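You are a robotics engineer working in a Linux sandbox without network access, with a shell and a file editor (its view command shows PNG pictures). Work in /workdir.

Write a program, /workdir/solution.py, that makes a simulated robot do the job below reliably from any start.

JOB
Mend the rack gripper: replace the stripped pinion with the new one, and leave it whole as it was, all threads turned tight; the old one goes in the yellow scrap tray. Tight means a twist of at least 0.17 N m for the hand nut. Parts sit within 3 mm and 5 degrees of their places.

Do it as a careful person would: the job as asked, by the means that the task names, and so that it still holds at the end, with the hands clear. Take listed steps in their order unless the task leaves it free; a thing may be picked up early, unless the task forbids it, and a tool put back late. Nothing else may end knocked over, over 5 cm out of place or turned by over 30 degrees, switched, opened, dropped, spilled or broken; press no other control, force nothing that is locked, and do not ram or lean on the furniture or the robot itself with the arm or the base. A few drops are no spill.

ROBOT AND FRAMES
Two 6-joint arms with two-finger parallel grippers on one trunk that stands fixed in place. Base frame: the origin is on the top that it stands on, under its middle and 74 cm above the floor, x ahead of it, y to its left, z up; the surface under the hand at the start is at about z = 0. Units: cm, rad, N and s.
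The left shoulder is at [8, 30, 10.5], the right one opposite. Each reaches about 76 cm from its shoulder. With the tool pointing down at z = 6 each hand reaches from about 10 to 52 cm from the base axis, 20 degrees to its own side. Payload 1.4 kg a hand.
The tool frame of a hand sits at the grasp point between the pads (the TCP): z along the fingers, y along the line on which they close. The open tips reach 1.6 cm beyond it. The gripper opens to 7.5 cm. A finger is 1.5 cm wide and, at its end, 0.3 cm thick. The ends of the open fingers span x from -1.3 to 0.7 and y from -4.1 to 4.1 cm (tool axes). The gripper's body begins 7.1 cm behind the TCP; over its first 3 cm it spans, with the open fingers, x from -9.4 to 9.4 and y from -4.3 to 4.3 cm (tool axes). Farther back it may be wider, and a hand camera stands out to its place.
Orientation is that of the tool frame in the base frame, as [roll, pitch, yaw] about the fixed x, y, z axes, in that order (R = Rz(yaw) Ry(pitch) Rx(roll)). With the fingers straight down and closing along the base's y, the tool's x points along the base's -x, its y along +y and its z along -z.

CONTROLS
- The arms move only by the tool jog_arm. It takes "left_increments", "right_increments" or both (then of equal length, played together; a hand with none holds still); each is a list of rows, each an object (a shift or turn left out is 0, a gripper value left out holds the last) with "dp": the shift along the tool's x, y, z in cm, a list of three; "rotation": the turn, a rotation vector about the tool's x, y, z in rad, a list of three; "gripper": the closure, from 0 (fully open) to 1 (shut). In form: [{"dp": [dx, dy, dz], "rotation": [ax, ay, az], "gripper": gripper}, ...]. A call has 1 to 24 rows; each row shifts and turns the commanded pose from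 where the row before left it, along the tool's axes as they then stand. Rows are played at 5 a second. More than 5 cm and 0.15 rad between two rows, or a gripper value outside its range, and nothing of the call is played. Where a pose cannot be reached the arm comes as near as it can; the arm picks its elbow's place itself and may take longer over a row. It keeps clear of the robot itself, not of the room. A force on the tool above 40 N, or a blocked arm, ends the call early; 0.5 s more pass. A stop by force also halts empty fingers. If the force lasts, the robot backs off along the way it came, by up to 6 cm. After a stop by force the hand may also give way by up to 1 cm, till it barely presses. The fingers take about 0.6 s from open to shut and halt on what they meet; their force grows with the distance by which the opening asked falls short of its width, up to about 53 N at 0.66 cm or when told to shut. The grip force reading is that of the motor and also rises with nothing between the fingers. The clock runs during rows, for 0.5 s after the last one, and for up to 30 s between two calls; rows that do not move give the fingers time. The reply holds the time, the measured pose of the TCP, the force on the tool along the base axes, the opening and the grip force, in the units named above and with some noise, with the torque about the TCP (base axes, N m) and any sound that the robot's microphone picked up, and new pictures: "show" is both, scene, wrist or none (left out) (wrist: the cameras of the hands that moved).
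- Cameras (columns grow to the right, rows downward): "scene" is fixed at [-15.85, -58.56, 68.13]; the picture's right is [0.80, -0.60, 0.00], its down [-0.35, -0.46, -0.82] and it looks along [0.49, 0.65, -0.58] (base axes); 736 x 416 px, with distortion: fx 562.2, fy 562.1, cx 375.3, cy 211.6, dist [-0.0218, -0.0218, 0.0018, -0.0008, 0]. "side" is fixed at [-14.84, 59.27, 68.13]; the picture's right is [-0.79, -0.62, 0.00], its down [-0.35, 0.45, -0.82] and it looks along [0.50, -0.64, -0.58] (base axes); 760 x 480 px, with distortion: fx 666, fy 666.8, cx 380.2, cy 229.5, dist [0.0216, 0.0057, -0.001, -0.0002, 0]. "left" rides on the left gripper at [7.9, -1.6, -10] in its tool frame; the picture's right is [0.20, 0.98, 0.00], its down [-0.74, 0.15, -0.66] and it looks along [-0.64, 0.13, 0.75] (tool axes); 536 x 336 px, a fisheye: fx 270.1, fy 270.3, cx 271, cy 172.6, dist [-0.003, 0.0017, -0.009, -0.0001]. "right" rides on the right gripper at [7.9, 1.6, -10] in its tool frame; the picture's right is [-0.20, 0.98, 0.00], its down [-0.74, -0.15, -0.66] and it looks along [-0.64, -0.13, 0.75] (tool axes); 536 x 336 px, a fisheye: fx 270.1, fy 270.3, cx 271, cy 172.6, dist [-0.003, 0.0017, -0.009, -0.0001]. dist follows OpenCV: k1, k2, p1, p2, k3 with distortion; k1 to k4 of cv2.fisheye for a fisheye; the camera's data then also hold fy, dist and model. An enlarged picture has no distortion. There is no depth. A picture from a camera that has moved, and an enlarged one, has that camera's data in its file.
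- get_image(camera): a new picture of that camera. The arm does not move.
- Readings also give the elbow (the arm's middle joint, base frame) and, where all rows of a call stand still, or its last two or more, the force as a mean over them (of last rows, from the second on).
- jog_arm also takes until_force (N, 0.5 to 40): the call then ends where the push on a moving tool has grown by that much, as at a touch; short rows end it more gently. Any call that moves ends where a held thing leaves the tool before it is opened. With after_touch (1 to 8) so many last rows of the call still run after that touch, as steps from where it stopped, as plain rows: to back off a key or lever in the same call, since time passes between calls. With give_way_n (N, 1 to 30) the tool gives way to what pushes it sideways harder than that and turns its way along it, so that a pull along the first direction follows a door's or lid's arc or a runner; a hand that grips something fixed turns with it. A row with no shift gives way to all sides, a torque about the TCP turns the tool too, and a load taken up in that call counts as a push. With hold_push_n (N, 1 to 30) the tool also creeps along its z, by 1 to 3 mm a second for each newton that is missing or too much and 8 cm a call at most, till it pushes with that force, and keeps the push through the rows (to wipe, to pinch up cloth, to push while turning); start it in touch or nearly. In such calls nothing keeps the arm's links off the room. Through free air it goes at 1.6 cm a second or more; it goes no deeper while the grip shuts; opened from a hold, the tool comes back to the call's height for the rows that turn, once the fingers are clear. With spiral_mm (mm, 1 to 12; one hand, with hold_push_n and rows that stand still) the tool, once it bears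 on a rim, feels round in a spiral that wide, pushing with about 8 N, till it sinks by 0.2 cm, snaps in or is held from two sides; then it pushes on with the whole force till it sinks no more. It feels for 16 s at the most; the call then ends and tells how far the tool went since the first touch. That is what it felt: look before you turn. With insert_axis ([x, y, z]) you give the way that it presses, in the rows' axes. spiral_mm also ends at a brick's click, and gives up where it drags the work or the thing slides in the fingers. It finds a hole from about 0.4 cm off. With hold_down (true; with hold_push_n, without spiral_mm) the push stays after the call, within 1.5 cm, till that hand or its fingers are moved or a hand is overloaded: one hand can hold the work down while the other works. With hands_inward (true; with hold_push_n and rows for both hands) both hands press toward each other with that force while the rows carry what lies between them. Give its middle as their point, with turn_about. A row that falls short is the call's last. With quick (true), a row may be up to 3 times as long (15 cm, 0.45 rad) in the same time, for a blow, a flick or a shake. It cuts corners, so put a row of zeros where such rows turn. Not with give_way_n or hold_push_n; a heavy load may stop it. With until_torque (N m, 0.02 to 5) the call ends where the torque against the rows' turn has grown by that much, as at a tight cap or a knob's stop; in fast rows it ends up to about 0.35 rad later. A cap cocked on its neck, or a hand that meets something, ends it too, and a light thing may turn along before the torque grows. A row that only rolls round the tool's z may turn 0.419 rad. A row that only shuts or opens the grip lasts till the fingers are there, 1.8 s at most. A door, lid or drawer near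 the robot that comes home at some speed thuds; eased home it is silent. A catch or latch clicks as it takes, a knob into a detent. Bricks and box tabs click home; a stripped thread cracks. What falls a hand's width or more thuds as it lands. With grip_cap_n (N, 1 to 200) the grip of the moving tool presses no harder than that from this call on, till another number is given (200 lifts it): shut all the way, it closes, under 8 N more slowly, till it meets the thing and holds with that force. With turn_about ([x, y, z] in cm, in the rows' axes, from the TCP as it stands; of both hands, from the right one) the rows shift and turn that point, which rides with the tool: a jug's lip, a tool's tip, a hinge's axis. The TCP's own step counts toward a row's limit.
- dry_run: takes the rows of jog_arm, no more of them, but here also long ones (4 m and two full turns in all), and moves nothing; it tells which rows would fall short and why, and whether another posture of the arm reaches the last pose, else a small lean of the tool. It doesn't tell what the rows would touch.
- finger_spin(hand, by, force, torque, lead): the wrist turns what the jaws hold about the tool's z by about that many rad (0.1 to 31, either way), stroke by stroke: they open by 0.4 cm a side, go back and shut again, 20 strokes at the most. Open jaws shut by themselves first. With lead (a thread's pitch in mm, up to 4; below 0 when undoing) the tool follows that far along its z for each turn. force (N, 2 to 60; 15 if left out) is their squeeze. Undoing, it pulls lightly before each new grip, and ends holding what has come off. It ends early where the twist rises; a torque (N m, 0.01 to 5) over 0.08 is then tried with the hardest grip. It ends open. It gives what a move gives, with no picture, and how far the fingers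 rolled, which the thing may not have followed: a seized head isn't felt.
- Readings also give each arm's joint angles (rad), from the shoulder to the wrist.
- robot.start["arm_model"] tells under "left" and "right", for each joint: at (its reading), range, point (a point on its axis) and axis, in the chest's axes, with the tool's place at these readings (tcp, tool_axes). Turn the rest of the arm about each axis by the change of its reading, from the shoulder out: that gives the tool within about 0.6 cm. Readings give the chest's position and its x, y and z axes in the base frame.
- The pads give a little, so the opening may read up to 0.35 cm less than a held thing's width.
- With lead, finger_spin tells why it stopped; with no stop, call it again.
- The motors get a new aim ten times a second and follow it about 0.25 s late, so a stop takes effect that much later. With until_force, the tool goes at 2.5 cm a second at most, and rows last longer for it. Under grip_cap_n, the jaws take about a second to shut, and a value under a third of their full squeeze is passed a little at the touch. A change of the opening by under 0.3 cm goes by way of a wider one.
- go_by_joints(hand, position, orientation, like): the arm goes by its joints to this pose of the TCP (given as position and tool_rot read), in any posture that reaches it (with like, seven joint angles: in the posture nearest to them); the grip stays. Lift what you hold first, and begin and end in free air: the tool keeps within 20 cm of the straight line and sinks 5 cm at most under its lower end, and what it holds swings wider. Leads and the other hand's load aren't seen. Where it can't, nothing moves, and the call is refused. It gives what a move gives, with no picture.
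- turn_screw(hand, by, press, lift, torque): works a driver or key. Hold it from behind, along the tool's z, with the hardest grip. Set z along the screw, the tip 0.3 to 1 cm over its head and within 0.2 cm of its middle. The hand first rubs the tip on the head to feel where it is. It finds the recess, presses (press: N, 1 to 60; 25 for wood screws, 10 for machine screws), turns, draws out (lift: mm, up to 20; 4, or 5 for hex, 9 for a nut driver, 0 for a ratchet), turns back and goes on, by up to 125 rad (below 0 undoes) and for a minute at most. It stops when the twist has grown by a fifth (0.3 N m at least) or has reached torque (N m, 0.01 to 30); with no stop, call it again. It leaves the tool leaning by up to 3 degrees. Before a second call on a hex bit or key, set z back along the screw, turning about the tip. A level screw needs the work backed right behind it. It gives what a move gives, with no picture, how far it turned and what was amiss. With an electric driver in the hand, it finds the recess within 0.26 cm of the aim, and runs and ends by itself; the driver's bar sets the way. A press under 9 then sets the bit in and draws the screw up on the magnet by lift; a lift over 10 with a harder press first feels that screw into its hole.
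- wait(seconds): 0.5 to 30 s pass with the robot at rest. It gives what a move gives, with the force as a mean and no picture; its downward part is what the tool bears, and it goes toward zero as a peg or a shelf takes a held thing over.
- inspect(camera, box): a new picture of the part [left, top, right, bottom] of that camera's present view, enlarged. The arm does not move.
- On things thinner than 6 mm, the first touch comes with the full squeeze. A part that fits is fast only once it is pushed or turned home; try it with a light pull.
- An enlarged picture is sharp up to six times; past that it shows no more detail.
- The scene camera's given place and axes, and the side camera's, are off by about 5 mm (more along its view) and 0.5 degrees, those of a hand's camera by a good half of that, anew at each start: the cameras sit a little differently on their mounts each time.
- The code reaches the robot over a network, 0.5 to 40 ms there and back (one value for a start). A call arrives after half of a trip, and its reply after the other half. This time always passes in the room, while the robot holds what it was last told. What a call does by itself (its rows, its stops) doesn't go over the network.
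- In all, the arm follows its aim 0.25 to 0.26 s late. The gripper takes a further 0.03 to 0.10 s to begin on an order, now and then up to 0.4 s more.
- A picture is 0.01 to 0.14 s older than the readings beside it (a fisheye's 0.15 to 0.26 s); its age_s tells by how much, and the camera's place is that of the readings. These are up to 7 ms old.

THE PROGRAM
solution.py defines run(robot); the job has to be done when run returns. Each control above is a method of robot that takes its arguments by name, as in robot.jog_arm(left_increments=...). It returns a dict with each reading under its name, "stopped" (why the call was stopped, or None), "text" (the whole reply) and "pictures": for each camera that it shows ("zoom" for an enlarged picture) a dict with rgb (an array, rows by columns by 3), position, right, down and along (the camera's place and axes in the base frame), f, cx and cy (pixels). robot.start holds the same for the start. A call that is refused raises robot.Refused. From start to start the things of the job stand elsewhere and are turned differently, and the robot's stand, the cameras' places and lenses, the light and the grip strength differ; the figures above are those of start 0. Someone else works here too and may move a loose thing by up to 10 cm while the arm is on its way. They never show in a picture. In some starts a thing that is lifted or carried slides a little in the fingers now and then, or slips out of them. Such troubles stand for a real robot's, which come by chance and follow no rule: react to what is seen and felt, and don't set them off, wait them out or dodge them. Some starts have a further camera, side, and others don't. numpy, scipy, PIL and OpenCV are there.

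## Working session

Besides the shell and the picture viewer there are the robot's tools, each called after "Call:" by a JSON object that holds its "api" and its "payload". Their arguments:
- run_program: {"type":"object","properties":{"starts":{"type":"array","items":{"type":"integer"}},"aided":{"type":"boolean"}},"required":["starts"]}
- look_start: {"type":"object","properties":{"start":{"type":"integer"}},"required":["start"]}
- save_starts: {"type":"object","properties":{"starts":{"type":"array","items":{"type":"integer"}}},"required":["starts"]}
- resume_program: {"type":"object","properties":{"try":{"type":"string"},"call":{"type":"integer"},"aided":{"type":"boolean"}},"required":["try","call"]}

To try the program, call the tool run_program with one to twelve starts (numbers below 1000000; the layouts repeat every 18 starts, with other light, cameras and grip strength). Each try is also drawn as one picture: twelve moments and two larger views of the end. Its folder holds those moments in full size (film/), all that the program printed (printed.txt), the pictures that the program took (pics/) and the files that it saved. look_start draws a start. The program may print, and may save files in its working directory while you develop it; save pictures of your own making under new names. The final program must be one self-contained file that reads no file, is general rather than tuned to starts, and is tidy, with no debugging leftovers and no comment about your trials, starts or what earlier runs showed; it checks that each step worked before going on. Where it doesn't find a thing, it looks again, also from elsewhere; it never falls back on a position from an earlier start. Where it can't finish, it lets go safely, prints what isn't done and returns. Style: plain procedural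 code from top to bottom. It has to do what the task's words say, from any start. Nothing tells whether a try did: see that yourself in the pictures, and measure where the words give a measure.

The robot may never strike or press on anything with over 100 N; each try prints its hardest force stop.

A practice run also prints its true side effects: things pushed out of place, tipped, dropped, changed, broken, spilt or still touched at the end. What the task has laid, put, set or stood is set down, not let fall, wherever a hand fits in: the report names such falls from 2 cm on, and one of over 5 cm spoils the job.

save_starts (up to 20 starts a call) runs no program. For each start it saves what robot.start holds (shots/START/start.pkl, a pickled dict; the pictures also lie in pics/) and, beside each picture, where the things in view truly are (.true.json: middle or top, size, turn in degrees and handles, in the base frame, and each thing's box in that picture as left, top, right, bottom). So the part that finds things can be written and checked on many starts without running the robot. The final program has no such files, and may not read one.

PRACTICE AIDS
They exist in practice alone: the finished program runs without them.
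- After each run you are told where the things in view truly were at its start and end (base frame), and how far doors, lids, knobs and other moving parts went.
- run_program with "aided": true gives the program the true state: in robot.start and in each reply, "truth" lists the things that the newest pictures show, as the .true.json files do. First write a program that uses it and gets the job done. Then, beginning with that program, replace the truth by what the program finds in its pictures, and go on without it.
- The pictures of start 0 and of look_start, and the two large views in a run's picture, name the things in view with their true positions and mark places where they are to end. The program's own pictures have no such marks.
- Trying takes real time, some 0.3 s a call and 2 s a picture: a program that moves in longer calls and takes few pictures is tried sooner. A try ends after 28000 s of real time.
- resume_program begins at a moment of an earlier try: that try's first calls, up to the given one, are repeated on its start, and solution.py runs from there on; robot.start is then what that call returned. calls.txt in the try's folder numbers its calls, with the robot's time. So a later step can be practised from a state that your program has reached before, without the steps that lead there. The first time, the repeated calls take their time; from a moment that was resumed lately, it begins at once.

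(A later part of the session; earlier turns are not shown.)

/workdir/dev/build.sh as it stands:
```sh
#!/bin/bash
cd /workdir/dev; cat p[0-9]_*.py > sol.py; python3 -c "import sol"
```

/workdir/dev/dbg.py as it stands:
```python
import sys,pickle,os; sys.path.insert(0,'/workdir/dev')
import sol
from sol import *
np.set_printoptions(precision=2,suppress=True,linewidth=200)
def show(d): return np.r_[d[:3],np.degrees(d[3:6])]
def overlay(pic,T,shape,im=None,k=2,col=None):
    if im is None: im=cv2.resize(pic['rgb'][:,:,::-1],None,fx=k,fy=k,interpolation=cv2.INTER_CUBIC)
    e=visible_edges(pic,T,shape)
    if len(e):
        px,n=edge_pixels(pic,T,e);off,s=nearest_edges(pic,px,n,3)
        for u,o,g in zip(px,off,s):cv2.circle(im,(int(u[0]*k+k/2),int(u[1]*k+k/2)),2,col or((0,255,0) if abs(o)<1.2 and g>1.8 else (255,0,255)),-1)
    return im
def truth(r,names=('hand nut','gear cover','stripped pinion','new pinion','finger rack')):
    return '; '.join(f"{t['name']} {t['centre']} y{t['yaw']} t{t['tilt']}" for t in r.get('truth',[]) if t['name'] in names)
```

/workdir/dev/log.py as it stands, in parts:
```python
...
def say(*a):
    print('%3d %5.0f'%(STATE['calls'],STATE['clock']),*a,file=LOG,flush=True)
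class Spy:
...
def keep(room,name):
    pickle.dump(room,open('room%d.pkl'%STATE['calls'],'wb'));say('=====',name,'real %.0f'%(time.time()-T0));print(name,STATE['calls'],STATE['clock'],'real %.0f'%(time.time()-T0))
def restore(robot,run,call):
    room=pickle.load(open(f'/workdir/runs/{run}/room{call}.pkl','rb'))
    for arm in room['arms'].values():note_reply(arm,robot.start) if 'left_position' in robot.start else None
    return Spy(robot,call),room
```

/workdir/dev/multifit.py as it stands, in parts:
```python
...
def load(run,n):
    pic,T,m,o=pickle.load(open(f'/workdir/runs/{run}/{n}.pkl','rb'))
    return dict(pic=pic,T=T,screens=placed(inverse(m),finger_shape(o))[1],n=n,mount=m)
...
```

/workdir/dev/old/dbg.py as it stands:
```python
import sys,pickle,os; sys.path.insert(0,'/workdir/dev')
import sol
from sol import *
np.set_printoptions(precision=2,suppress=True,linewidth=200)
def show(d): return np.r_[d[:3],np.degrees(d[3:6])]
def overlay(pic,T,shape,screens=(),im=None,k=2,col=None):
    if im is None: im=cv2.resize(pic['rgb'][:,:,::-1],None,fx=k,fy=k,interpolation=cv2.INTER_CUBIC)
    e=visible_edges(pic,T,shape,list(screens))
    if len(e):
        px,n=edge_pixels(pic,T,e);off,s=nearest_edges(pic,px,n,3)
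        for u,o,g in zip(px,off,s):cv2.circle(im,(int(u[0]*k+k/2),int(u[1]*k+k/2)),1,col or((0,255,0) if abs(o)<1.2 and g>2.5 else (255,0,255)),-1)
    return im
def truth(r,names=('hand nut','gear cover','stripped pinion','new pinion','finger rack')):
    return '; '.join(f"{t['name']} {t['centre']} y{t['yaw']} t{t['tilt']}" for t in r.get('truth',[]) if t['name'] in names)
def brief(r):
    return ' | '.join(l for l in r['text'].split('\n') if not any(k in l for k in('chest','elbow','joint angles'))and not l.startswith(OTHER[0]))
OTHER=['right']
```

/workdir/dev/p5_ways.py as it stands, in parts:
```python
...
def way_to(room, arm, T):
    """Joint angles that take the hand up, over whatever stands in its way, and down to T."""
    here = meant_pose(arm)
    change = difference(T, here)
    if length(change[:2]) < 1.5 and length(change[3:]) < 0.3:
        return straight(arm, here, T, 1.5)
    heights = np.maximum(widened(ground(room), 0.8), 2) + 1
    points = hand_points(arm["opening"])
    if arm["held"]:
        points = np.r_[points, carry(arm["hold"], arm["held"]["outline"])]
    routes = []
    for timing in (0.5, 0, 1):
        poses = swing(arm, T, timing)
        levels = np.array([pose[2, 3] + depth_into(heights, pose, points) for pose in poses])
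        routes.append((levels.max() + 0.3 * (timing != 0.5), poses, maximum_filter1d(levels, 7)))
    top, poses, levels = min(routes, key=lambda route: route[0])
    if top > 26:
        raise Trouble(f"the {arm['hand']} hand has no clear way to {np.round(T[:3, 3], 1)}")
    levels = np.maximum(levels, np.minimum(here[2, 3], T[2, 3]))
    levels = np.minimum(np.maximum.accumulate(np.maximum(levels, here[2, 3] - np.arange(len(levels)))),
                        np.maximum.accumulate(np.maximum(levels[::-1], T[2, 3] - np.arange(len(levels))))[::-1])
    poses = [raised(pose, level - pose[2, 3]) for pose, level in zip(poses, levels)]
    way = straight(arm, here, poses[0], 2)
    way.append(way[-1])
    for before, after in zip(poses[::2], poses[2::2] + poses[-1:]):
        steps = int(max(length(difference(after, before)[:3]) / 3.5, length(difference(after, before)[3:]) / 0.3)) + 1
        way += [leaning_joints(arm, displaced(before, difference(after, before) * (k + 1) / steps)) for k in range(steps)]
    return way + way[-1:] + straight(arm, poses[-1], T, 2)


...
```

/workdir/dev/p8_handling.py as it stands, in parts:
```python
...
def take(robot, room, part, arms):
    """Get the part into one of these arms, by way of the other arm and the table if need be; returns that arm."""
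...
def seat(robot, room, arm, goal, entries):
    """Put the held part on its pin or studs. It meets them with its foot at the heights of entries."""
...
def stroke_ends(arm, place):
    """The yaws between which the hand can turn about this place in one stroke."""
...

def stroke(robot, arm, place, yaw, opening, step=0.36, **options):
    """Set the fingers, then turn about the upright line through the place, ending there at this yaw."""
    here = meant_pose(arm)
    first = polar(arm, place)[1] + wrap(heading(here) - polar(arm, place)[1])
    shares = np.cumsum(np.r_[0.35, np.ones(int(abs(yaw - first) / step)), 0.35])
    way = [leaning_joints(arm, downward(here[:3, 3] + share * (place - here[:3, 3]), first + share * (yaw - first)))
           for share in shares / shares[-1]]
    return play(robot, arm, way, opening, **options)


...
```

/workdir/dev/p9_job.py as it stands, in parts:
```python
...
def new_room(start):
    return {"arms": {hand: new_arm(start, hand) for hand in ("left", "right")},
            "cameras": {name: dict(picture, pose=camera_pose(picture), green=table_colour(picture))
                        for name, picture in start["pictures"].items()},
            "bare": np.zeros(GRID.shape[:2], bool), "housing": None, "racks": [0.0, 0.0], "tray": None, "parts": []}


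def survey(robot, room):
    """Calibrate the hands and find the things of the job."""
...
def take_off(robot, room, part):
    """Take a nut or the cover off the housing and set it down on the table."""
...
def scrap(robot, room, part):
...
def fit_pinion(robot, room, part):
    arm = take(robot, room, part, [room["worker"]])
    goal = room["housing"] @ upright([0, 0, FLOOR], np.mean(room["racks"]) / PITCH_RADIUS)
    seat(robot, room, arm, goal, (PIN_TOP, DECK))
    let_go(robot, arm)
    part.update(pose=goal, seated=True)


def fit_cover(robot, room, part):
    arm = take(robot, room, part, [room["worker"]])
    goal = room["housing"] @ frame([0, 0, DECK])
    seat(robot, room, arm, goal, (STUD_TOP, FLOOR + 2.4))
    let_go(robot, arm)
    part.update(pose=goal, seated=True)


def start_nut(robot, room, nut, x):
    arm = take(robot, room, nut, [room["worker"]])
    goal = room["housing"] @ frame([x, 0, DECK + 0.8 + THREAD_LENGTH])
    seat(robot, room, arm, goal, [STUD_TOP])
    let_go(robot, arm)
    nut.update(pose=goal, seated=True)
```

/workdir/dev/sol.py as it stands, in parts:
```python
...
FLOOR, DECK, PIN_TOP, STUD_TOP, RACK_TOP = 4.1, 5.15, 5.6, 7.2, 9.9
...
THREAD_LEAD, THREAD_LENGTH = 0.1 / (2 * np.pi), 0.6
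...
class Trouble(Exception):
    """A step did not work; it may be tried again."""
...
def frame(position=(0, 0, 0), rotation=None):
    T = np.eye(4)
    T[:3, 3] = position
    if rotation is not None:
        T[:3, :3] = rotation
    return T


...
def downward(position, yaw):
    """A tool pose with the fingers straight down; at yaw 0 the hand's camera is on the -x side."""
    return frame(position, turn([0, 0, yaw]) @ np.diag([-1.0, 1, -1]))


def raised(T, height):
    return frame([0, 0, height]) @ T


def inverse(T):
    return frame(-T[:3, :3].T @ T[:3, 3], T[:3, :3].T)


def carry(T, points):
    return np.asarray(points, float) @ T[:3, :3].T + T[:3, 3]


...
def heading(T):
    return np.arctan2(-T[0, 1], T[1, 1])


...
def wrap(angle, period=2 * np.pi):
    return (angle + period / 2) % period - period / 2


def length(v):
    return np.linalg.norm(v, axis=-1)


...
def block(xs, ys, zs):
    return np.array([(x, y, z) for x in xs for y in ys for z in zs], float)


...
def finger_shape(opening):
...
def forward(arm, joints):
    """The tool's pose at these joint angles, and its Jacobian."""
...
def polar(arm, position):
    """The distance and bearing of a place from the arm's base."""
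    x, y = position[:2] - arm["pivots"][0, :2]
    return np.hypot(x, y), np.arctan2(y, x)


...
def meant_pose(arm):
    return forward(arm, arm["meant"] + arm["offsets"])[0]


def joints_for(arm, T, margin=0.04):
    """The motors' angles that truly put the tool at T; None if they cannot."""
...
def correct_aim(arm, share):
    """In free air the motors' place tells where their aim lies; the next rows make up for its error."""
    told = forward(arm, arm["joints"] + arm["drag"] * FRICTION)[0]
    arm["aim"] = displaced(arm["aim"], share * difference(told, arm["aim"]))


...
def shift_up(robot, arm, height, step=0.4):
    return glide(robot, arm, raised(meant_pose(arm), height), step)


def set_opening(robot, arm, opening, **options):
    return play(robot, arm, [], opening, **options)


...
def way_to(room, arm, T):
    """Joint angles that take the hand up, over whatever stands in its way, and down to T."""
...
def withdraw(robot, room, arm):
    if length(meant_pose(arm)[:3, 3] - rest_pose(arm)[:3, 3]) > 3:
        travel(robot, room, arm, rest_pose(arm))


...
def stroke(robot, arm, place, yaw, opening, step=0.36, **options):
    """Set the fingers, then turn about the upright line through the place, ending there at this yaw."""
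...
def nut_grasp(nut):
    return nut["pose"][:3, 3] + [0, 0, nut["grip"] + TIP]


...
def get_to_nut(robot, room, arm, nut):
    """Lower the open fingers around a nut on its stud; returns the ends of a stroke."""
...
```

View /workdir/runs/015_start13/film.png

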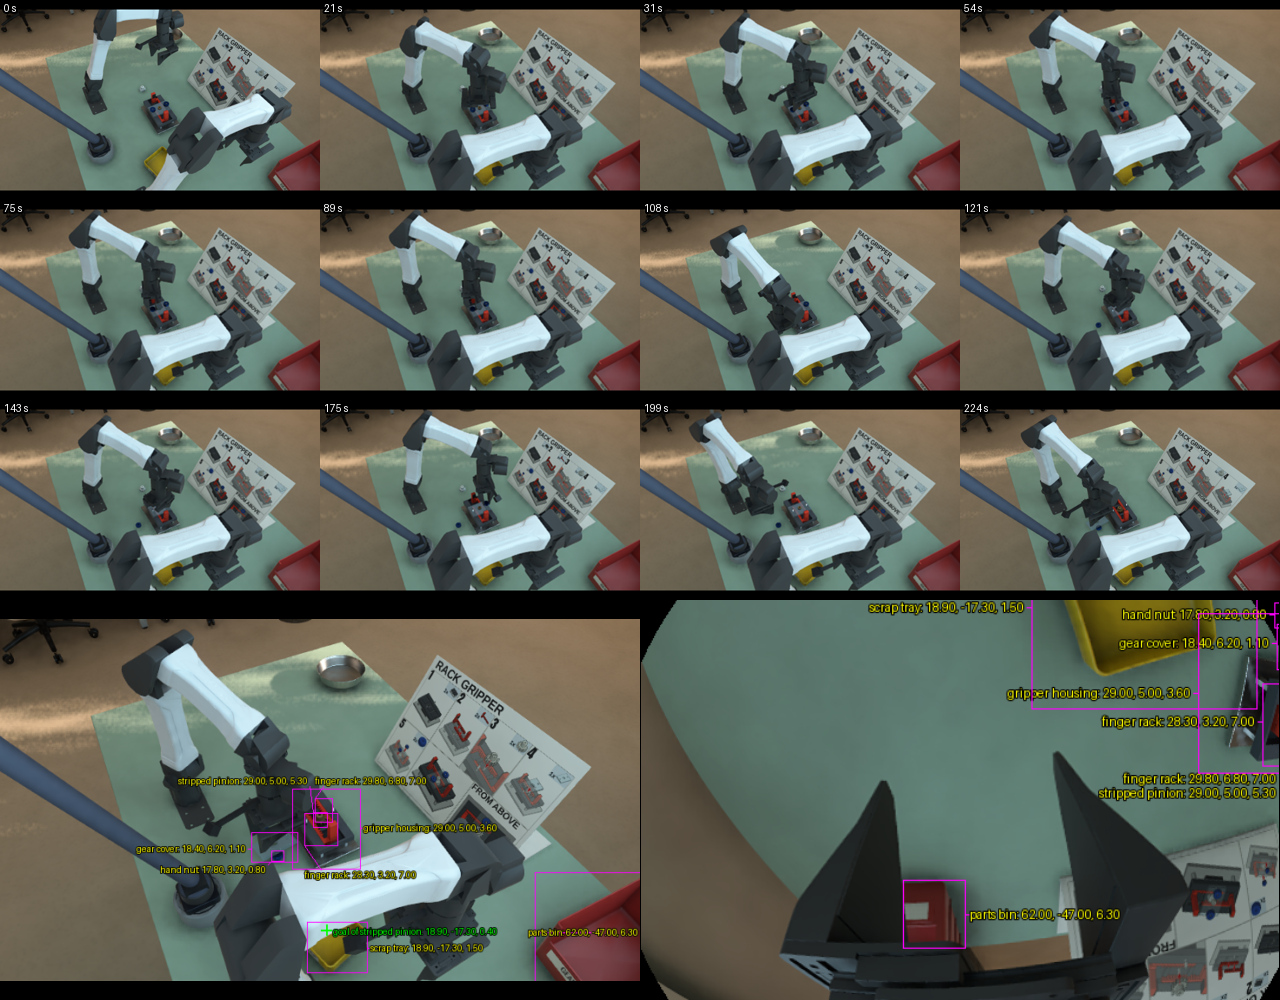

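```bash
cd /workdir; cat > dev/t_clear.py <<'E'
from dbg import *
room=pickle.load(open('/workdir/runs/014_start13/room54.pkl','rb'));arm=room['worker'];H=room['housing']
def dense(opening):
    pts=[]
    for s in finger_shape(opening)[1]:
        w=np.random.dirichlet(np.ones(len(s))*0.2,1500);pts.append(w@s)
    pts.append(block(np.linspace(-9.4,9.4,30),np.linspace(-5,5,20),[-7]))
    return np.vstack(pts)
def clear(T,pts):
    q=carry(inverse(H)@T,pts);out=[]
    for s in(1,-1):
        d=np.maximum(np.abs(q-[0,s*5.67,7])-[0.87,0.72,2.9],0);out.append(length(d).min())
    return out
def report(way,opening):
    pts=dense(opening)
    for j in way:
        T=forward(arm,j+arm['offsets'])[0];print(T[:3,3],'%.0f'%np.degrees(heading(T)),np.round(clear(T,pts),2))
print('to far');report(way_to(room,arm,downward([32.38,4.7,10.25],-0.016)),3.5)
arm['meant']=joints_for(arm,downward([25.78,4.8,10],np.radians(68.4)));arm['opening']=2.24
nut=room['parts'][0];arm['held']=nut;arm['hold']=frame([0,0,1.8],np.diag([-1,1,-1.]))
print('to park');report(way_to(room,arm,downward([18,4.4,2.8],np.radians(-87))),2.24)
print('stroke')
for y in range(-172,70,20):print(y,np.round(clear(downward([25.78,4.8,7.8],np.radians(y)),dense(3.5)),2))
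E
cd dev; python3 t_clear.py
```

```text
to far
[18.    4.4   4.61] -87 [5.85 5.1 ]
[18.    4.4   4.61] -87 [5.85 5.1 ]
[18.82  4.23  6.58] -82 [6.39 4.63]
[19.65  4.06  8.55] -76 [7.24 4.52]
[21.35  3.83  9.8 ] -66 [6.54 3.83]
[23.1   3.69  9.8 ] -55 [5.46 3.25]
[24.89  3.66  9.8 ] -44 [4.5  2.76]
[26.73  3.75  9.85] -33 [3.75 1.21]
[28.59  3.95  9.85] -22 [3.35 1.23]
[30.48  4.26  9.85] -12 [3.03 2.22]
[32.38  4.7   9.85] -1 [3.16 3.16]
[32.38  4.7   9.85] -1 [3.16 3.16]
[32.38  4.7   9.85] -1 [3.16 3.16]
[32.38  4.7  10.25] -1 [3.2  3.19]
to park
[25.78  4.8  10.  ] 68 [3.03 3.87]
[25.78  4.8  10.  ] 68 [3.03 3.87]
[25.14  4.68 10.  ] 56 [3.44 3.9 ]
[24.5   4.58 10.  ] 44 [3.56 4.28]
[23.86  4.5  10.  ] 31 [3.68 4.54]
[23.23  4.43 10.  ] 19 [3.82 4.32]
[22.59  4.37 10.  ] 6 [4.2  4.05]
[21.97  4.33  8.75] -6 [4.16 3.23]
[21.34  4.3   6.95] -19 [4.38 2.71]
[20.72  4.29  6.9 ] -31 [5.34 3.52]
[20.11  4.29  5.65] -43 [5.32 2.7 ]
[19.5   4.31  4.8 ] -56 [5.64 1.86]
[18.9   4.33  4.8 ] -68 [6.02 2.35]
[18.3   4.37  4.8 ] -81 [6.02 4.19]
[18.   4.4  4.8] -87 [5.87 5.15]
[18.   4.4  4.8] -87 [5.87 5.15]
[18.   4.4  3.8] -87 [5.62 4.88]
[18.   4.4  2.8] -87 [5.55 4.79]
stroke
-172 [3.05 2.52]
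-152 [3.78 2.59]
-132 [4.59 2.1 ]
-112 [4.9  1.18]
-92 [4.24 1.13]
-72 [3.33 1.88]
-52 [2.7  1.65]
-32 [2.46 0.89]
-12 [2.33 1.39]
8 [1.39 2.28]
28 [0.86 2.47]
48 [1.66 2.73]
68 [1.78 3.24]
```

```bash
cd /workdir; sed -i 's/np.maximum(widened(ground(room), 0.8), 2) + 1/np.maximum(widened(ground(room), 1.2), 2) + 1/' dev/p5_ways.py; bash dev/build.sh
cat > solution.py <<'E'
import sys; sys.path.insert(0,'/workdir/dev')
from log import *
def run(robot):
    robot,room=restore(robot,'014_start13',22)
    try:
        near,far,cover,old,new=room['parts'];arm=room['worker']
        first,last=sol.get_to_nut(robot,room,arm,near);G=nut_grasp(near)
        def st(y,o,step=0.36,**k):
            r=sol.stroke(robot,arm,G,y,o,step,**k);return r
        def yaw():return polar(arm,G)[1]+wrap(heading(meant_pose(arm))-polar(arm,G)[1])
        say('slow loosen');st(yaw()+0.01,1.55)
        for k in range(8):st(yaw()+0.04,None)
        st(yaw()+0.5,None);say('tighten slowly')
        st(yaw()-0.5,None)
        for k in range(12):
            st(yaw()-0.04,None)
        say('loosen');st(yaw()+1.3,None)
        for step,tq in((0.1,0.15),(0.2,0.15)):
            say('until',step,tq);st(yaw()-2,None,step,until_torque=tq)
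            r=robot.wait(seconds=0.5);say(r['left_moment'])
            st(yaw()+1.3,None)
        for cap in (10,20):
            say('cap',cap);set_opening(robot,arm,3.5);set_opening(robot,arm,0,grip_cap_n=cap)
            st(yaw()-1.3,None);st(yaw()-0.4,None,0.1);st(yaw()-0.3,None,0.1)
            set_opening(robot,arm,3.5,grip_cap_n=200);set_opening(robot,arm,1.55)
            for k in range(4):st(yaw()+0.04,None)
            st(yaw()+1.1,None);set_opening(robot,arm,3.5);st(yaw()+0.6,None)
        say('strip');set_opening(robot,arm,1.55);st(yaw()-2,None,0.1,until_torque=0.15)
        for k in range(10):st(yaw()-0.08,None)
    except Exception:
        keep(room,'error');traceback.print_exc(file=sys.stdout)
E
```

```text
(no output)
```

Call:
{"api": "resume_program", "payload": {"try": "014_start13", "call": 22, "aided": true}}

```text
start 13: the program ran to its end; ended at 121 s after 76 calls; force stops 0; side effects: grp nut0 is still touched; picture: runs/016_start13/film.png
truly, at the start (base frame, cm): finger rack middle [29.7, 6.8, 7.0], turned -90.0 degrees; finger rack middle [28.3, 3.2, 7.0], turned 90.0 degrees; new pinion middle [29.1, 23.7, 1.2], turned -11.0 degrees; gear cover middle [29.0, 5.0, 5.6], turned -90.0 degrees; hand nut middle [25.7, 5.0, 6.6], turned -90.0 degrees; hand nut middle [32.3, 5.0, 6.6], turned -90.0 degrees; stripped pinion middle [29.0, 5.0, 5.3], turned -90.0 degrees; yellow scrap tray top [18.9, -17.3, 0.4], turned -75.0 degrees; scrap tray middle [18.9, -17.3, 1.5], turned -75.0 degrees; gripper housing middle [29.0, 5.0, 3.6], turned -90.0 degrees; parts bin middle [62.0, -47.0, 6.3], turned -94.0 degrees; leaflet middle [62.6, -2.1, 13.3], turned -88.0 degrees; steel parts dish middle [63.0, 55.0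, 2.1], turned -90.0 degrees
truly, at the end (base frame, cm): finger rack middle [29.7, 6.8, 7.0], turned -90.0 degrees; finger rack middle [28.3, 3.2, 7.0], turned 90.0 degrees; new pinion middle [29.1, 23.7, 1.2], turned -11.0 degrees; gear cover middle [29.0, 5.0, 5.6], turned -90.0 degrees; hand nut middle [25.7, 5.0, 6.6], turned -122.0 degrees; hand nut middle [32.3, 5.0, 6.6], turned -90.0 degrees; stripped pinion middle [29.0, 5.0, 5.3], turned -90.0 degrees; yellow scrap tray top [18.9, -17.3, 0.4], turned -75.0 degrees; gripper housing middle [29.0, 5.0, 3.6], turned -90.0 degrees; scrap tray middle [18.9, -17.3, 1.5], turned -75.0 degrees; leaflet middle [62.6, -2.1, 13.3], turned -88.0 degrees; parts bin middle [62.0, -47.0, 6.3], turned -94.0 degrees
```

```bash
cd /workdir; cat runs/016_start13/log.txt | sed 's/; \[32.3.*//' | cut -c1-200
```

```text
 23    27 RACKS [29.7, 6.8, 7.0] y-90 t0; [28.3, 3.2, 7.0] y90 t0
 24    31     arrive left [25.78  4.8   9.55] y-0.9 t0.0 err [ 0.02 -0.03  0.32 -0.43 -0.26 -0.12]
 25    31   bearings q0.89 [-0.06  0.06  0.05 -0.34 -0.58  0.08] err [ 0.02 -0.03  0.32 -0.43 -0.26 -0.13]
 26    33     arrive left [25.78  4.8   9.55] y-0.9 t0.0 err [-0.05  0.04 -0.2   0.05  0.35  0.03]
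 27    33   bearings q0.88 [ 0.01 -0.   -0.03 -0.01 -0.11 -0.04] err [-0.05  0.04 -0.2   0.05  0.35  0.03]
 28    35     glide left [25.78  4.8   7.8 ] y-0.9 t0.0 err [ 0.04 -0.08  0.03 -0.14  0.01 -0.  ] F[1.0, -0.3, 0.2] Mz0.01 o3.5 g0.0
 28    35 slow loosen
 29    36     stroke err [ 0.03 -0.03 -0.   -0.08  0.01 -0.46] F[0.9, -0.3, 2.5] Mz-0.03 o2.38 g55.5 [25.7, 5.0, 6.6] y-90 t0
 30    37     stroke err [ 0.01 -0.03  0.02  0.18  0.11 -1.1 ] F[2.0, 0.5, 0.2] Mz-0.08 o2.38 g55.0 [25.7, 5.0, 6.6] y-88 t0
 31    38     stroke err [ 0.03 -0.02  0.01 -0.03 -0.15 -0.69] F[1.4, -0.6, 2.0] Mz-0.07 o2.38 g55.3 [25.7, 5.0, 6.6] y-86 t0
 32    39     stroke err [ 0.02 -0.01  0.01 -0.07 -0.17 -0.69] F[1.2, -0.2, 0.1] Mz-0.04 o2.38 g56.3 [25.7, 5.0, 6.6] y-83 t0
 33    40     stroke err [ 0.03 -0.    0.01  0.04 -0.05 -0.59] F[1.0, 0.1, 0.6] Mz-0.05 o2.38 g55.5 [25.7, 5.0, 6.6] y-81 t0
 34    41     stroke err [ 0.02 -0.    0.01  0.07 -0.05 -0.76] F[0.9, -0.9, 0.9] Mz-0.04 o2.38 g55.5 [25.7, 5.0, 6.6] y-79 t0
 35    42     stroke err [ 0.03  0.01  0.02  0.03 -0.18 -0.02] F[2.7, -1.9, 1.6] Mz-0.05 o2.38 g55.6 [25.7, 5.0, 6.6] y-76 t0
 36    43     stroke err [ 0.02  0.01 -0.    0.19 -0.13 -0.71] F[1.3, 1.1, -0.4] Mz-0.06 o2.38 g55.6 [25.7, 5.0, 6.6] y-74 t0
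 37    44     stroke err [ 0.03  0.02  0.    0.05 -0.05 -0.54] F[1.1, -0.6, -0.6] Mz-0.05 o2.38 g56.0 [25.7, 5.0, 6.6] y-72 t0
 38    45     stroke err [-0.02  0.08 -0.02  0.1  -0.14 -0.22] F[0.0, 0.2, 2.4] Mz-0.1 o2.38 g55.5 [25.7, 5.0, 6.6] y-43 t0
 38    45 tighten slowly
 39    46     stroke err [-0.12  0.01 -0.03  0.22  0.02  0.25] F[-1.8, 0.6, -1.3] Mz0.04 o2.38 g55.5 [25.7, 5.0, 6.6] y-71 t0
 40    47     stroke err [-0.12 -0.04 -0.03  0.06 -0.17  0.78] F[-1.8, 1.9, -0.1] Mz0.03 o2.38 g55.4 [25.7, 5.0, 6.6] y-72 t0
 41    48     stroke err [-0.12 -0.03 -0.03  0.1  -0.16  0.73] F[-1.4, 0.5, -0.2] Mz0.07 o2.38 g56.2 [25.7, 5.0, 6.6] y-75 t0
 42    49     stroke err [-0.13 -0.04 -0.02  0.14 -0.15  0.73] F[-0.9, 0.9, -0.9] Mz0.07 o2.38 g55.3 [25.7, 5.0, 6.6] y-77 t0
 43    50     stroke err [-0.13 -0.05 -0.02 -0.01 -0.24  1.14] F[-0.9, 0.6, -1.2] Mz0.07 o2.38 g55.5 [25.7, 5.0, 6.6] y-79 t0
 44    51     stroke err [-0.14 -0.05 -0.02 -0.02 -0.23  0.74] F[-1.8, 0.7, -0.2] Mz0.05 o2.38 g55.4 [25.7, 5.0, 6.6] y-81 t0
 45    52     stroke err [-0.14 -0.05 -0.02 -0.05 -0.22  0.8 ] F[-1.2, 1.0, -0.1] Mz0.06 o2.38 g55.6 [25.7, 5.0, 6.6] y-84 t0
 46    52     stroke err [-0.17 -0.08 -0.02 -0.03 -0.2   1.03] F[-1.1, 0.8, -1.0] Mz0.08 o2.38 g55.1 [25.7, 5.0, 6.6] y-86 t0
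 47    53     stroke err [-0.18 -0.08 -0.01 -0.05 -0.3   1.03] F[-1.2, 1.3, -0.4] Mz0.07 o2.38 g54.9 [25.7, 5.0, 6.6] y-88 t0
 48    54     stroke err [-0.18 -0.08 -0.01 -0.07 -0.27  0.92] F[-1.8, 0.8, -0.1] Mz0.05 o2.38 g55.3 [25.7, 5.0, 6.6] y-90 t0
 49    55     stroke err [-0.18 -0.09 -0.01 -0.06 -0.36  1.14] F[-1.4, 0.9, -0.2] Mz0.09 o2.38 g55.4 [25.7, 5.0, 6.6] y-92 t0
 50    56     stroke err [-0.18 -0.09  0.    0.13 -0.    0.96] F[-3.0, 1.6, -1.8] Mz0.13 o2.38 g54.9 [25.7, 5.0, 6.6] y-95 t0
 51    57     stroke err [-0.18 -0.1   0.01  0.08 -0.09  1.31] F[-2.0, -0.1, -0.8] Mz0.11 o2.38 g55.6 [25.7, 5.0, 6.6] y-97 t0
 51    57 loosen
 52    59     stroke err [-0.12  0.02 -0.02  0.2  -0.24 -0.96] F[1.1, 0.0, 0.4] Mz-0.05 o2.38 g55.7 [25.7, 5.0, 6.6] y-25 t0
 52    59 until 0.1 0.15
 53    64 STOPPED stopped in row 15 (left hand): the torque grew by the amount asked; the commanded pose is now the measured one
 53    64     stroke err [0. 0. 0. 0. 0. 0.] F[1.4, -0.3, 0.8] Mz-0.11 o2.38 g55.7 [25.7, 5.0, 6.6] y-97 t0
 54    65 [-0.11, 0.04, -0.09]
 55    66     stroke err [-0.17  0.01 -0.02  0.14 -0.03 -0.21] F[0.4, 1.0, 0.8] Mz-0.09 o2.38 g55.7 [25.7, 5.0, 6.6] y-22 t0
 55    66 until 0.2 0.15
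 56    69 STOPPED stopped in row 9 (left hand): the torque grew by the amount asked; the commanded pose is now the measured one
 56    69     stroke err [0. 0. 0. 0. 0. 0.] F[0.8, -0.2, 1.6] Mz-0.16 o2.38 g55.7 [25.7, 5.0, 6.6] y-104 t0
 57    70 [-0.15, 0.04, -0.08]
 58    72     stroke err [-0.15  0.   -0.02  0.25  0.13  0.46] F[-1.3, 2.1, 0.0] Mz-0.05 o2.38 g55.7 [25.7, 5.0, 6.6] y-29 t0
 58    72 cap 10
 61    76     stroke err [-0.09 -0.13 -0.04 -0.38  0.28  1.9 ] F[-1.7, 1.3, -0.5] Mz0.04 o2.41 g9.1 [25.7, 5.0, 6.6] y-91 t0
 62    78     stroke err [-0.12 -0.22 -0.03 -0.36  0.29  2.64] F[-0.6, 2.2, -0.1] Mz0.17 o2.27 g9.2 [25.7, 5.0, 6.6] y-99 t0
 63    80     stroke err [-0.06 -0.43  0.   -1.01  0.05  2.63] F[-0.3, -0.2, 0.4] Mz0.13 o2.41 g11.4 [25.7, 5.0, 6.6] y-103 t0
 66    82     stroke err [-0.1  -0.11  0.03 -0.3   0.43  0.29] F[-1.8, 1.4, 0.6] Mz-0.16 o2.35 g55.9 [25.7, 5.0, 6.6] y-103 t0
 67    83     stroke err [-0.07 -0.11  0.02 -0.38  0.28  0.35] F[-0.7, 1.7, 1.3] Mz-0.14 o2.35 g55.4 [25.7, 5.0, 6.6] y-100 t0
 68    84     stroke err [-0.07 -0.1   0.02 -0.15  0.19  0.63] F[-0.7, 1.3, -0.1] Mz-0.15 o2.35 g55.5 [25.7, 5.0, 6.6] y-98 t0
 69    85     stroke err [-0.07 -0.12  0.02 -0.08  0.17  0.46] F[-1.1, 0.9, 1.1] Mz-0.12 o2.35 g55.3 [25.7, 5.0, 6.6] y-96 t0
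 70    87     stroke err [-0.05 -0.06 -0.05 -0.15  0.19  0.38] F[0.4, 1.6, -1.6] Mz-0.07 o2.35 g55.4 [25.7, 5.0, 6.6] y-33 t0
 72    89     stroke err [-0.   -0.19  0.11 -0.2   0.14  1.38] F[1.9, -0.9, 0.0] Mz-0.01 o3.47 g0.0 [25.7, 5.0, 6.6] y-33 t0
 72    89 cap 20
 75    93     stroke err [-0.15 -0.14  0.03 -0.43  0.23  2.02] F[-1.1, 1.4, -0.1] Mz0.08 o2.24 g16.6 [25.7, 5.0, 6.6] y-87 t0
 76    95     stroke err [-0.14 -0.2   0.06 -0.54  0.14  3.56] F[-2.1, 0.9, -0.6] Mz0.23 o2.24 g16.0 [25.7, 5.0, 6.6] y-107 t0
 77    96     stroke err [-0.08 -0.45  0.09 -1.03 -0.13  3.14] F[1.0, -1.9, 1.2] Mz0.23 o2.35 g22.5 [25.7, 5.0, 6.6] y-113 t0
 80    99     stroke err [-0.03 -0.25  0.1  -0.8   0.23  0.1 ] F[-0.3, 0.0, 0.9] Mz-0.19 o2.35 g45.0 [25.7, 5.0, 6.6] y-113 t0
 81   101     stroke err [ 0.02 -0.26  0.08 -0.77 -0.   -0.18] F[1.6, 0.0, 1.1] Mz-0.23 o2.35 g55.9 [25.7, 5.0, 6.6] y-111 t0
 82   102     stroke err [ 0.02 -0.26  0.09 -0.75 -0.11 -0.46] F[0.7, -0.4, 1.0] Mz-0.21 o2.35 g55.0 [25.7, 5.0, 6.6] y-109 t0
 83   103     stroke err [ 0.01 -0.23  0.08 -0.67 -0.02  0.05] F[-1.2, 1.2, 0.5] Mz-0.24 o2.35 g55.1 [25.7, 5.0, 6.6] y-107 t0
 84   104     stroke err [ 0.1  -0.02  0.04 -0.39 -0.3   0.81] F[2.2, -1.1, 0.6] Mz-0.06 o2.35 g55.4 [25.7, 5.0, 6.6] y-43 t0
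 86   106     stroke err [-0.1  -0.09  0.02 -0.08  0.2   1.32] F[-0.4, 0.1, 0.1] Mz-0.06 o3.56 g0.2 [25.7, 5.0, 6.6] y-43 t0
 86   106 strip
 88   111 STOPPED stopped in row 12 (left hand): the torque grew by the amount asked; the commanded pose is now the measured one
 88   111     stroke err [0. 0. 0. 0. 0. 0.] F[0.2, -0.5, -0.4] Mz-0.02 o2.38 g47.2 [25.7, 5.0, 6.6] y-98 t0
 89   112     stroke err [-0.24 -0.09  0.05 -0.15  0.47  1.77] F[-1.8, 1.0, -0.2] Mz0.16 o2.38 g46.3 [25.7, 5.0, 6.6] y-101 t0
 90   113     stroke err [-0.26 -0.1   0.06 -0.18  0.34  2.29] F[-1.9, -0.6, 0.3] Mz0.18 o2.38 g47.2 [25.7, 5.0, 6.6] y-105 t0
 91   114     stroke err [-0.26 -0.09  0.06  0.07  0.48  2.63] F[-2.2, 0.0, -0.6] Mz0.25 o2.38 g46.8 [25.7, 5.0, 6.6] y-109 t0
 92   115     stroke err [-0.27 -0.09  0.08  0.12  0.65  2.75] F[-0.3, -0.2, 0.1] Mz0.29 o2.38 g46.6 [25.7, 5.0, 6.6] y-113 t0
 93   116     stroke err [-0.26 -0.09  0.08  0.15  0.44  3.21] F[-1.5, 0.6, 1.1] Mz0.42 o2.38 g47.1 [25.7, 5.0, 6.6] y-117 t0
 94   117     stroke err [-0.26 -0.1   0.09  0.06  0.44  3.9 ] F[-0.6, 0.6, 0.2] Mz0.44 o2.38 g46.8 [25.7, 5.0, 6.6] y-120 t0
 95   118     stroke err [-0.32 -0.04  0.09  0.16  0.28  3.27] F[-2.1, 1.2, 0.0] Mz0.33 o2.38 g46.0 [25.7, 5.0, 6.6] y-122 t0
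 96   119     stroke err [-0.25 -0.1   0.11  0.19  0.29  2.07] F[-1.2, 0.6, 0.1] Mz0.24 o2.32 g55.1 [25.7, 5.0, 6.6] y-122 t0
 97   120     stroke err [-0.18 -0.2   0.11  0.02  0.12  2.06] F[1.5, -2.0, 2.7] Mz0.24 o2.27 g52.6 [25.7, 5.0, 6.6] y-122 t0
 98   121     stroke err [-0.16 -0.23  0.11 -0.02  0.09  1.83] F[-1.1, -0.7, 1.5] Mz0.1 o2.21 g49.9 [25.7, 5.0, 6.6] y-122 t0
```

```bash
cd /workdir; python3 - <<'E'
p='dev/p8_handling.py';s=open(p).read()
s=s.replace('''def stroke(robot, arm, place, yaw, opening, step=0.36, **options):
    """Set the fingers, then turn about the upright line through the place, ending there at this yaw."""
    here = meant_pose(arm)
    first = polar(arm, place)[1] + wrap(heading(here) - polar(arm, place)[1])
    shares = np.cumsum(np.r_[0.35, np.ones(int(abs(yaw - first) / step)), 0.35])
''','''def hand_yaw(arm):
    here = meant_pose(arm)
    return polar(arm, here[:3, 3])[1] + wrap(heading(here) - polar(arm, here[:3, 3])[1])


def stroke(robot, arm, place, yaw, opening=None, **options):
    """Set the fingers, then turn about the upright line through the place, ending there at this yaw."""
    here, first = meant_pose(arm), hand_yaw(arm)
    shares = np.cumsum(np.r_[0.35, np.ones(int(abs(yaw - first) / 0.36)), 0.35])
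''')
s+='''def tighten(robot, arm, nut, first):
    """Turn on in small steps; tells whether the twist on the nut has risen well above what counts as tight."""
    if hand_yaw(arm) < first + 0.8:
        stroke(robot, arm, nut_grasp(nut), first + 1.2, nut["width"] + 1.3)
        set_opening(robot, arm, 0)
    twists = [0]
    while len(twists) < 10 and twists[-1] < 0.33:
        twists.append(stroke(robot, arm, nut_grasp(nut), hand_yaw(arm) - 0.08)[arm["hand"] + "_moment"][2])
    print(twists)
    return np.convolve(twists, [0.5, 0.5]).max() > 0.27


def screw_on(robot, arm, nut):
    """Turn a nut down its stud till it is tight; the fingers are around it."""
    first, last = stroke_ends(arm, nut_grasp(nut) + [0, 0, 1.5])
    for _ in range(int(70 / (last - first))):
        begin = hand_yaw(arm)
        reply = stroke(robot, arm, nut_grasp(nut) - [0, 0, 0.1], first, nut["width"] - 0.7, until_torque=0.15)
        if arm["opening"] < nut["width"] - 0.3:
            raise Trouble(f"the fingers have no proper hold of the {nut['name']}")
        nut["pose"] = raised(nut["pose"], max(THREAD_LEAD * (hand_yaw(arm) - begin), DECK + 0.8 - nut["pose"][2, 3]))
        if reply["stopped"] and tighten(robot, arm, nut, first):
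            return
        stroke(robot, arm, nut_grasp(nut), last, nut["width"] + 1.3)
        correct_aim(arm, 0.5)
    raise Trouble(f"the {nut['name']} does not get tight")


'''
open(p,'w').write(s)
p='dev/p9_job.py';s=open(p).read()
s=s[:s.index('def start_nut')]+'''def fit_nut(robot, room, nut, x):
    arm = take(robot, room, nut, [room["worker"]])
    goal = room["housing"] @ frame([x, 0, DECK + 0.8 + THREAD_LENGTH])
    seat(robot, room, arm, goal, [STUD_TOP])
    nut.update(pose=goal, seated=True)
    arm["held"] = None
    screw_on(robot, arm, nut)
    set_opening(robot, arm, nut["width"] + 1.3)
    shift_up(robot, arm, 2.5, 0.8)
'''
open(p,'w').write(s)
E
bash dev/build.sh
cat > solution.py <<'E'
import sys; sys.path.insert(0,'/workdir/dev')
from log import *
def run(robot):
    robot=Spy(robot);room=sol.new_room(robot.start)
    try:
        sol.survey(robot,room);keep(room,'survey')
        near,far,cover,old,new=room['parts']
        for p in(near,far,cover):sol.take_off(robot,room,p);keep(room,p['name'])
        sol.scrap(robot,room,old);keep(room,'scrap')
        sol.fit_pinion(robot,room,new);keep(room,'pinion')
        sol.fit_cover(robot,room,cover);keep(room,'cover')
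        sol.fit_nut(robot,room,far,3.3);keep(room,'nut')
        sol.fit_nut(robot,room,near,-3.3);keep(room,'nut')
        sol.withdraw(robot,room,room['worker'])
    except Exception:
        keep(room,'error');traceback.print_exc(file=sys.stdout)
E
```

```text
(no output)
```

Call:
{"api": "run_program", "payload": {"starts": [0,1,3,4], "aided": true}}

```text
start 0: the program ran to its end; ended at 5 s after 6 calls; force stops 0; side effects: none; picture: runs/017_start0/film.png
truly, at the start (base frame, cm): finger rack middle [29.7, 6.8, 7.0], turned -90.0 degrees; finger rack middle [28.3, 3.2, 7.0], turned 90.0 degrees; new pinion middle [31.1, 22.9, 1.2], turned -179.0 degrees; gear cover middle [29.0, 5.0, 5.6], turned -90.0 degrees; hand nut middle [25.7, 5.0, 6.6], turned -90.0 degrees; hand nut middle [32.3, 5.0, 6.6], turned -90.0 degrees; stripped pinion middle [29.0, 5.0, 5.3], turned -90.0 degrees; yellow scrap tray top [40.2, -21.9, 0.4], turned -51.0 degrees; scrap tray middle [40.2, -21.9, 1.5], turned -51.0 degrees; leaflet middle [49.6, 12.3, 13.3], turned -92.0 degrees; gripper housing middle [29.0, 5.0, 3.6], turned -90.0 degrees; parts bin middle [62.0, -47.0, 6.3], turned -94.0 degrees; steel parts dish middle [63.0, 55.0, 2.1], turned -90.0 degrees
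truly, at the end (base frame, cm): finger rack middle [29.7, 6.8, 7.0], turned -90.0 degrees; finger rack middle [28.3, 3.2, 7.0], turned 90.0 degrees; new pinion middle [31.1, 22.9, 1.2], turned -179.0 degrees; gear cover middle [29.0, 5.0, 5.6], turned -90.0 degrees; hand nut middle [32.3, 5.0, 6.6], turned -90.0 degrees; stripped pinion middle [29.0, 5.0, 5.3], turned -90.0 degrees; yellow scrap tray top [40.2, -21.9, 0.4], turned -51.0 degrees; scrap tray middle [40.2, -21.9, 1.5], turned -51.0 degrees; gripper housing middle [29.0, 5.0, 3.6], turned -90.0 degrees; leaflet middle [49.6, 12.3, 13.3], turned -92.0 degrees; parts bin middle [62.0, -47.0, 6.3], turned -94.0 degrees
error 6 4.5 real 12
Traceback (most recent call last):
  File "solution.py", line 6, in run
    sol.survey(robot,room);keep(room,'survey')
    ~~~~~~~~~~^^^^^^^^^^^^
  File "/workdir/dev/sol.py", line 1245, in survey
    find_housing(robot, room)
    ~~~~~~~~~~~~^^^^^^^^^^^^^
  File "/workdir/dev/log.py", line 29, in g
    r=f(*a,**k)
  File "/workdir/dev/sol.py", line 911, in find_housing
    for camera, picture in pictures_from_everywhere(robot, room, (26, 0)):
                           ~~~~~~~~~~~~~~~~~~~~~~~~^^^^^^^^^^^^^^^^^^^^^^
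  File "/workdir/dev/sol.py", line 905, in pictures_from_everywhere
    go_to_look(robot, room, arm, place)
    ~~~~~~~~~~^^^^^^^^^^^^^^^^^^^^^^^^^
  File "/workdir/dev/sol.py", line 742, in go_to_look
    travel(robot, room, arm, downward(position, yaw) @ frame(rotation=turn([0, -tilt, 0])))
    ~~~~~~^^^^^^^^^^^^^^^^^^^^^^^^^^^^^^^^^^^^^^^^^^^^^^^^^^^^^^^^^^^^^^^^^^^^^^^^^^^^^^^^^
  File "/workdir/dev/log.py", line 29, in g
    r=f(*a,**k)
  File "/workdir/dev/sol.py", line 708, in travel
    way = way_to(room, arm, T)
  File "/workdir/dev/sol.py", line 683, in way_to
    heights = np.maximum(widened(ground(room), 1.2), 2) + 1
                                 ~~~~~~^^^^^^
  File "/workdir/dev/sol.py", line 606, in ground
    blocks += [(H @ frame([side * STUD_X, 0, 0]), (0.4, 0.4), STUD_TOP),
                ~~^~~~~~~~~~~~~~~~~~~~~~~~~~~~~~
ValueError: matmul: Input operand 0 does not have enough dimensions (has 0, gufunc core with signature (n?,k),(k,m?)->(n?,m?) requires 1)

start 1: the program ran to its end; ended at 620 s after 324 calls; force stops 0; side effects: none; picture: runs/017_start1/film.png
truly, at the start (base frame, cm): finger rack middle [24.7, -3.2, 7.0], turned -90.0 degrees; finger rack middle [23.3, -6.8, 7.0], turned 90.0 degrees; new pinion middle [35.0, -2.5, 1.2], turned -37.0 degrees; gear cover middle [24.0, -5.0, 5.6], turned -90.0 degrees; hand nut middle [20.7, -5.0, 6.6], turned -90.0 degrees; hand nut middle [27.3, -5.0, 6.6], turned -90.0 degrees; stripped pinion middle [24.0, -5.0, 5.3], turned -90.0 degrees; yellow scrap tray top [30.2, -26.9, 0.4], turned -94.0 degrees; scrap tray middle [30.2, -26.9, 1.5], turned -94.0 degrees; steel parts dish middle [58.0, 45.0, 2.1], turned -90.0 degrees; leaflet middle [53.7, -4.2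, 13.3], turned -88.0 degrees; gripper housing middle [24.0, -5.0, 3.6], turned -90.0 degrees; parts bin middle [57.0, -57.0, 6.3], turned -94.0 degrees
truly, at the end (base frame, cm): finger rack middle [24.8, -3.2, 7.0], turned -90.0 degrees; finger rack middle [23.4, -6.8, 7.0], turned 90.0 degrees; new pinion middle [24.1, -5.0, 5.3], turned -40.0 degrees; gear cover middle [24.1, -5.1, 5.6], turned -90.0 degrees; hand nut middle [20.8, -5.0, 6.6], turned 34.0 degrees; hand nut middle [27.4, -5.0, 6.6], turned 115.0 degrees; stripped pinion middle [29.3, -26.3, 1.6], turned -87.0 degrees; yellow scrap tray top [30.2, -26.9, 0.4], turned -94.0 degrees; scrap tray middle [30.2, -26.9, 1.5], turned -94.0 degrees; gripper housing middle [24.1, -5.0, 3.6], turned -90.0 degrees; leaflet middle [53.7, -4.2, 13.3], turned -88.0 degrees; steel parts dish middle [58.0, 45.0, 2.1], turned -90.0 degrees; parts bin middle [57.0, -57.0, 6.3], turned -94.0 degrees
survey 24 29.3 real 60
near nut 64 130.3 real 257
far nut 104 225.3 real 416
cover 120 250.1 real 447
scrap 142 281.8 real 488
pinion 162 310.1 real 524
cover 199 355.1 real 606
[0, 0.02, 0.07, 0.06, 0.01, 0.03, 0.0, 0.03, 0.04, 0.03]
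[0, 0.25, 0.3, 0.33]
nut 250 474.7 real 835
[0, 0.15, 0.27, 0.32, 0.4]
nut 323 614.7 real 1077

start 3: the program ran to its end; ended at 251 s after 114 calls; force stops 0; side effects: none; picture: runs/017_start3/film.png
truly, at the start (base frame, cm): finger rack middle [24.7, 1.8, 7.0], turned -90.0 degrees; finger rack middle [23.3, -1.8, 7.0], turned 90.0 degrees; new pinion middle [0.7, 19.0, 1.2], turned 170.0 degrees; gear cover middle [24.0, 0.0, 5.6], turned -90.0 degrees; hand nut middle [20.7, 0.0, 6.6], turned -90.0 degrees; hand nut middle [27.3, 0.0, 6.6], turned -90.0 degrees; stripped pinion middle [24.0, 0.0, 5.3], turned -90.0 degrees; yellow scrap tray top [18.4, -20.3, 0.4], turned -79.0 degrees; scrap tray middle [18.4, -20.3, 1.5], turned -79.0 degrees; leaflet middle [46.1, -11.8, 13.3], turned -90.0 degrees; steel parts dish middle [58.0, 50.0, 2.1], turned -90.0 degrees; gripper housing middle [24.0, 0.0, 3.6], turned -90.0 degrees; parts bin middle [57.0, -52.0, 6.3], turned -94.0 degrees
truly, at the end (base frame, cm): finger rack middle [24.7, 1.8, 7.0], turned -90.0 degrees; finger rack middle [23.4, -1.8, 7.0], turned 90.0 degrees; new pinion middle [0.7, 19.0, 1.2], turned 170.0 degrees; gear cover middle [24.1, 0.0, 5.6], turned -90.0 degrees; hand nut middle [13.4, -0.3, 0.7], turned -66.0 degrees; hand nut middle [13.3, -6.2, 0.7], turned 52.0 degrees; stripped pinion middle [24.0, 0.0, 5.3], turned -90.0 degrees; yellow scrap tray top [18.4, -20.3, 0.4], turned -79.0 degrees; gripper housing middle [24.1, 0.0, 3.6], turned -90.0 degrees; scrap tray middle [18.4, -20.3, 1.5], turned -79.0 degrees; leaflet middle [46.1, -11.8, 13.3], turned -90.0 degrees; steel parts dish middle [58.0, 50.0, 2.1], turned -90.0 degrees
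survey 22 25.6 real 53
near nut 76 156.4 real 317
error 114 250.6 real 461
Traceback (most recent call last):
  File "solution.py", line 8, in run
    for p in(near,far,cover):sol.take_off(robot,room,p);keep(room,p['name'])
                             ~~~~~~~~~~~~^^^^^^^^^^^^^^
  File "/workdir/dev/sol.py", line 1269, in take_off
    set_down(robot, room, arm, place)
    ~~~~~~~~^^^^^^^^^^^^^^^^^^^^^^^^^
  File "/workdir/dev/sol.py", line 1081, in set_down
    raise Trouble(f"the {part['name']} does not stand where it was set down")
sol.Trouble: the far nut does not stand where it was set down

start 4: the program ran to its end; ended at 583 s after 286 calls; force stops 0; side effects: none; picture: runs/017_start4/film.png
truly, at the start (base frame, cm): finger rack middle [29.7, 6.8, 7.0], turned -90.0 degrees; finger rack middle [28.3, 3.2, 7.0], turned 90.0 degrees; new pinion middle [33.2, 19.6, 1.2], turned -124.0 degrees; gear cover middle [29.0, 5.0, 5.6], turned -90.0 degrees; hand nut middle [25.7, 5.0, 6.6], turned -90.0 degrees; hand nut middle [32.3, 5.0, 6.6], turned -90.0 degrees; stripped pinion middle [29.0, 5.0, 5.3], turned -90.0 degrees; yellow scrap tray top [21.6, -21.1, 0.4], turned -100.0 degrees; scrap tray middle [21.6, -21.1, 1.5], turned -100.0 degrees; gripper housing middle [29.0, 5.0, 3.6], turned -90.0 degrees; parts bin middle [62.0, -47.0, 6.3], turned -94.0 degrees; leaflet middle [55.9, -0.2, 13.3], turned -96.0 degrees; steel parts dish middle [63.0, 55.0, 2.1], turned -90.0 degrees
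truly, at the end (base frame, cm): finger rack middle [29.8, 7.0, 7.0], turned -90.0 degrees; finger rack middle [28.3, 3.2, 7.0], turned 90.0 degrees; new pinion middle [29.1, 5.0, 5.3], turned -111.0 degrees; gear cover middle [29.1, 5.1, 5.6], turned -90.0 degrees; hand nut middle [25.8, 5.0, 6.6], turned -67.0 degrees; hand nut middle [32.4, 5.0, 6.6], turned -155.0 degrees; stripped pinion middle [21.1, -19.0, 1.6], turned -95.0 degrees; yellow scrap tray top [21.6, -21.1, 0.4], turned -100.0 degrees; scrap tray middle [21.6, -21.1, 1.5], turned -100.0 degrees; gripper housing middle [29.1, 5.0, 3.6], turned -90.0 degrees; parts bin middle [62.0, -47.0, 6.3], turned -94.0 degrees; leaflet middle [55.9, -0.2, 13.3], turned -96.0 degrees
survey 22 25.8 real 54
near nut 58 118.6 real 235
far nut 98 217.9 real 409
cover 115 243.6 real 442
scrap 143 293.6 real 501
pinion 173 336.0 real 574
cover 206 377.6 real 651
[0, 0.27, 0.33]
nut 245 474.3 real 825
[0, 0.27, 0.38]
nut 285 578.0 real 1011
```

```bash
ls /workdir/runs
```

```text
002_start1
003_start4
004_start13
005_start13
006_start13
006_start6
007_start13
008_start13
009_start13
010_start13
011_start13
012_start13
013_start13
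014_start13
015_start13
016_start13
017_start0
017_start1
017_start3
017_start4
```

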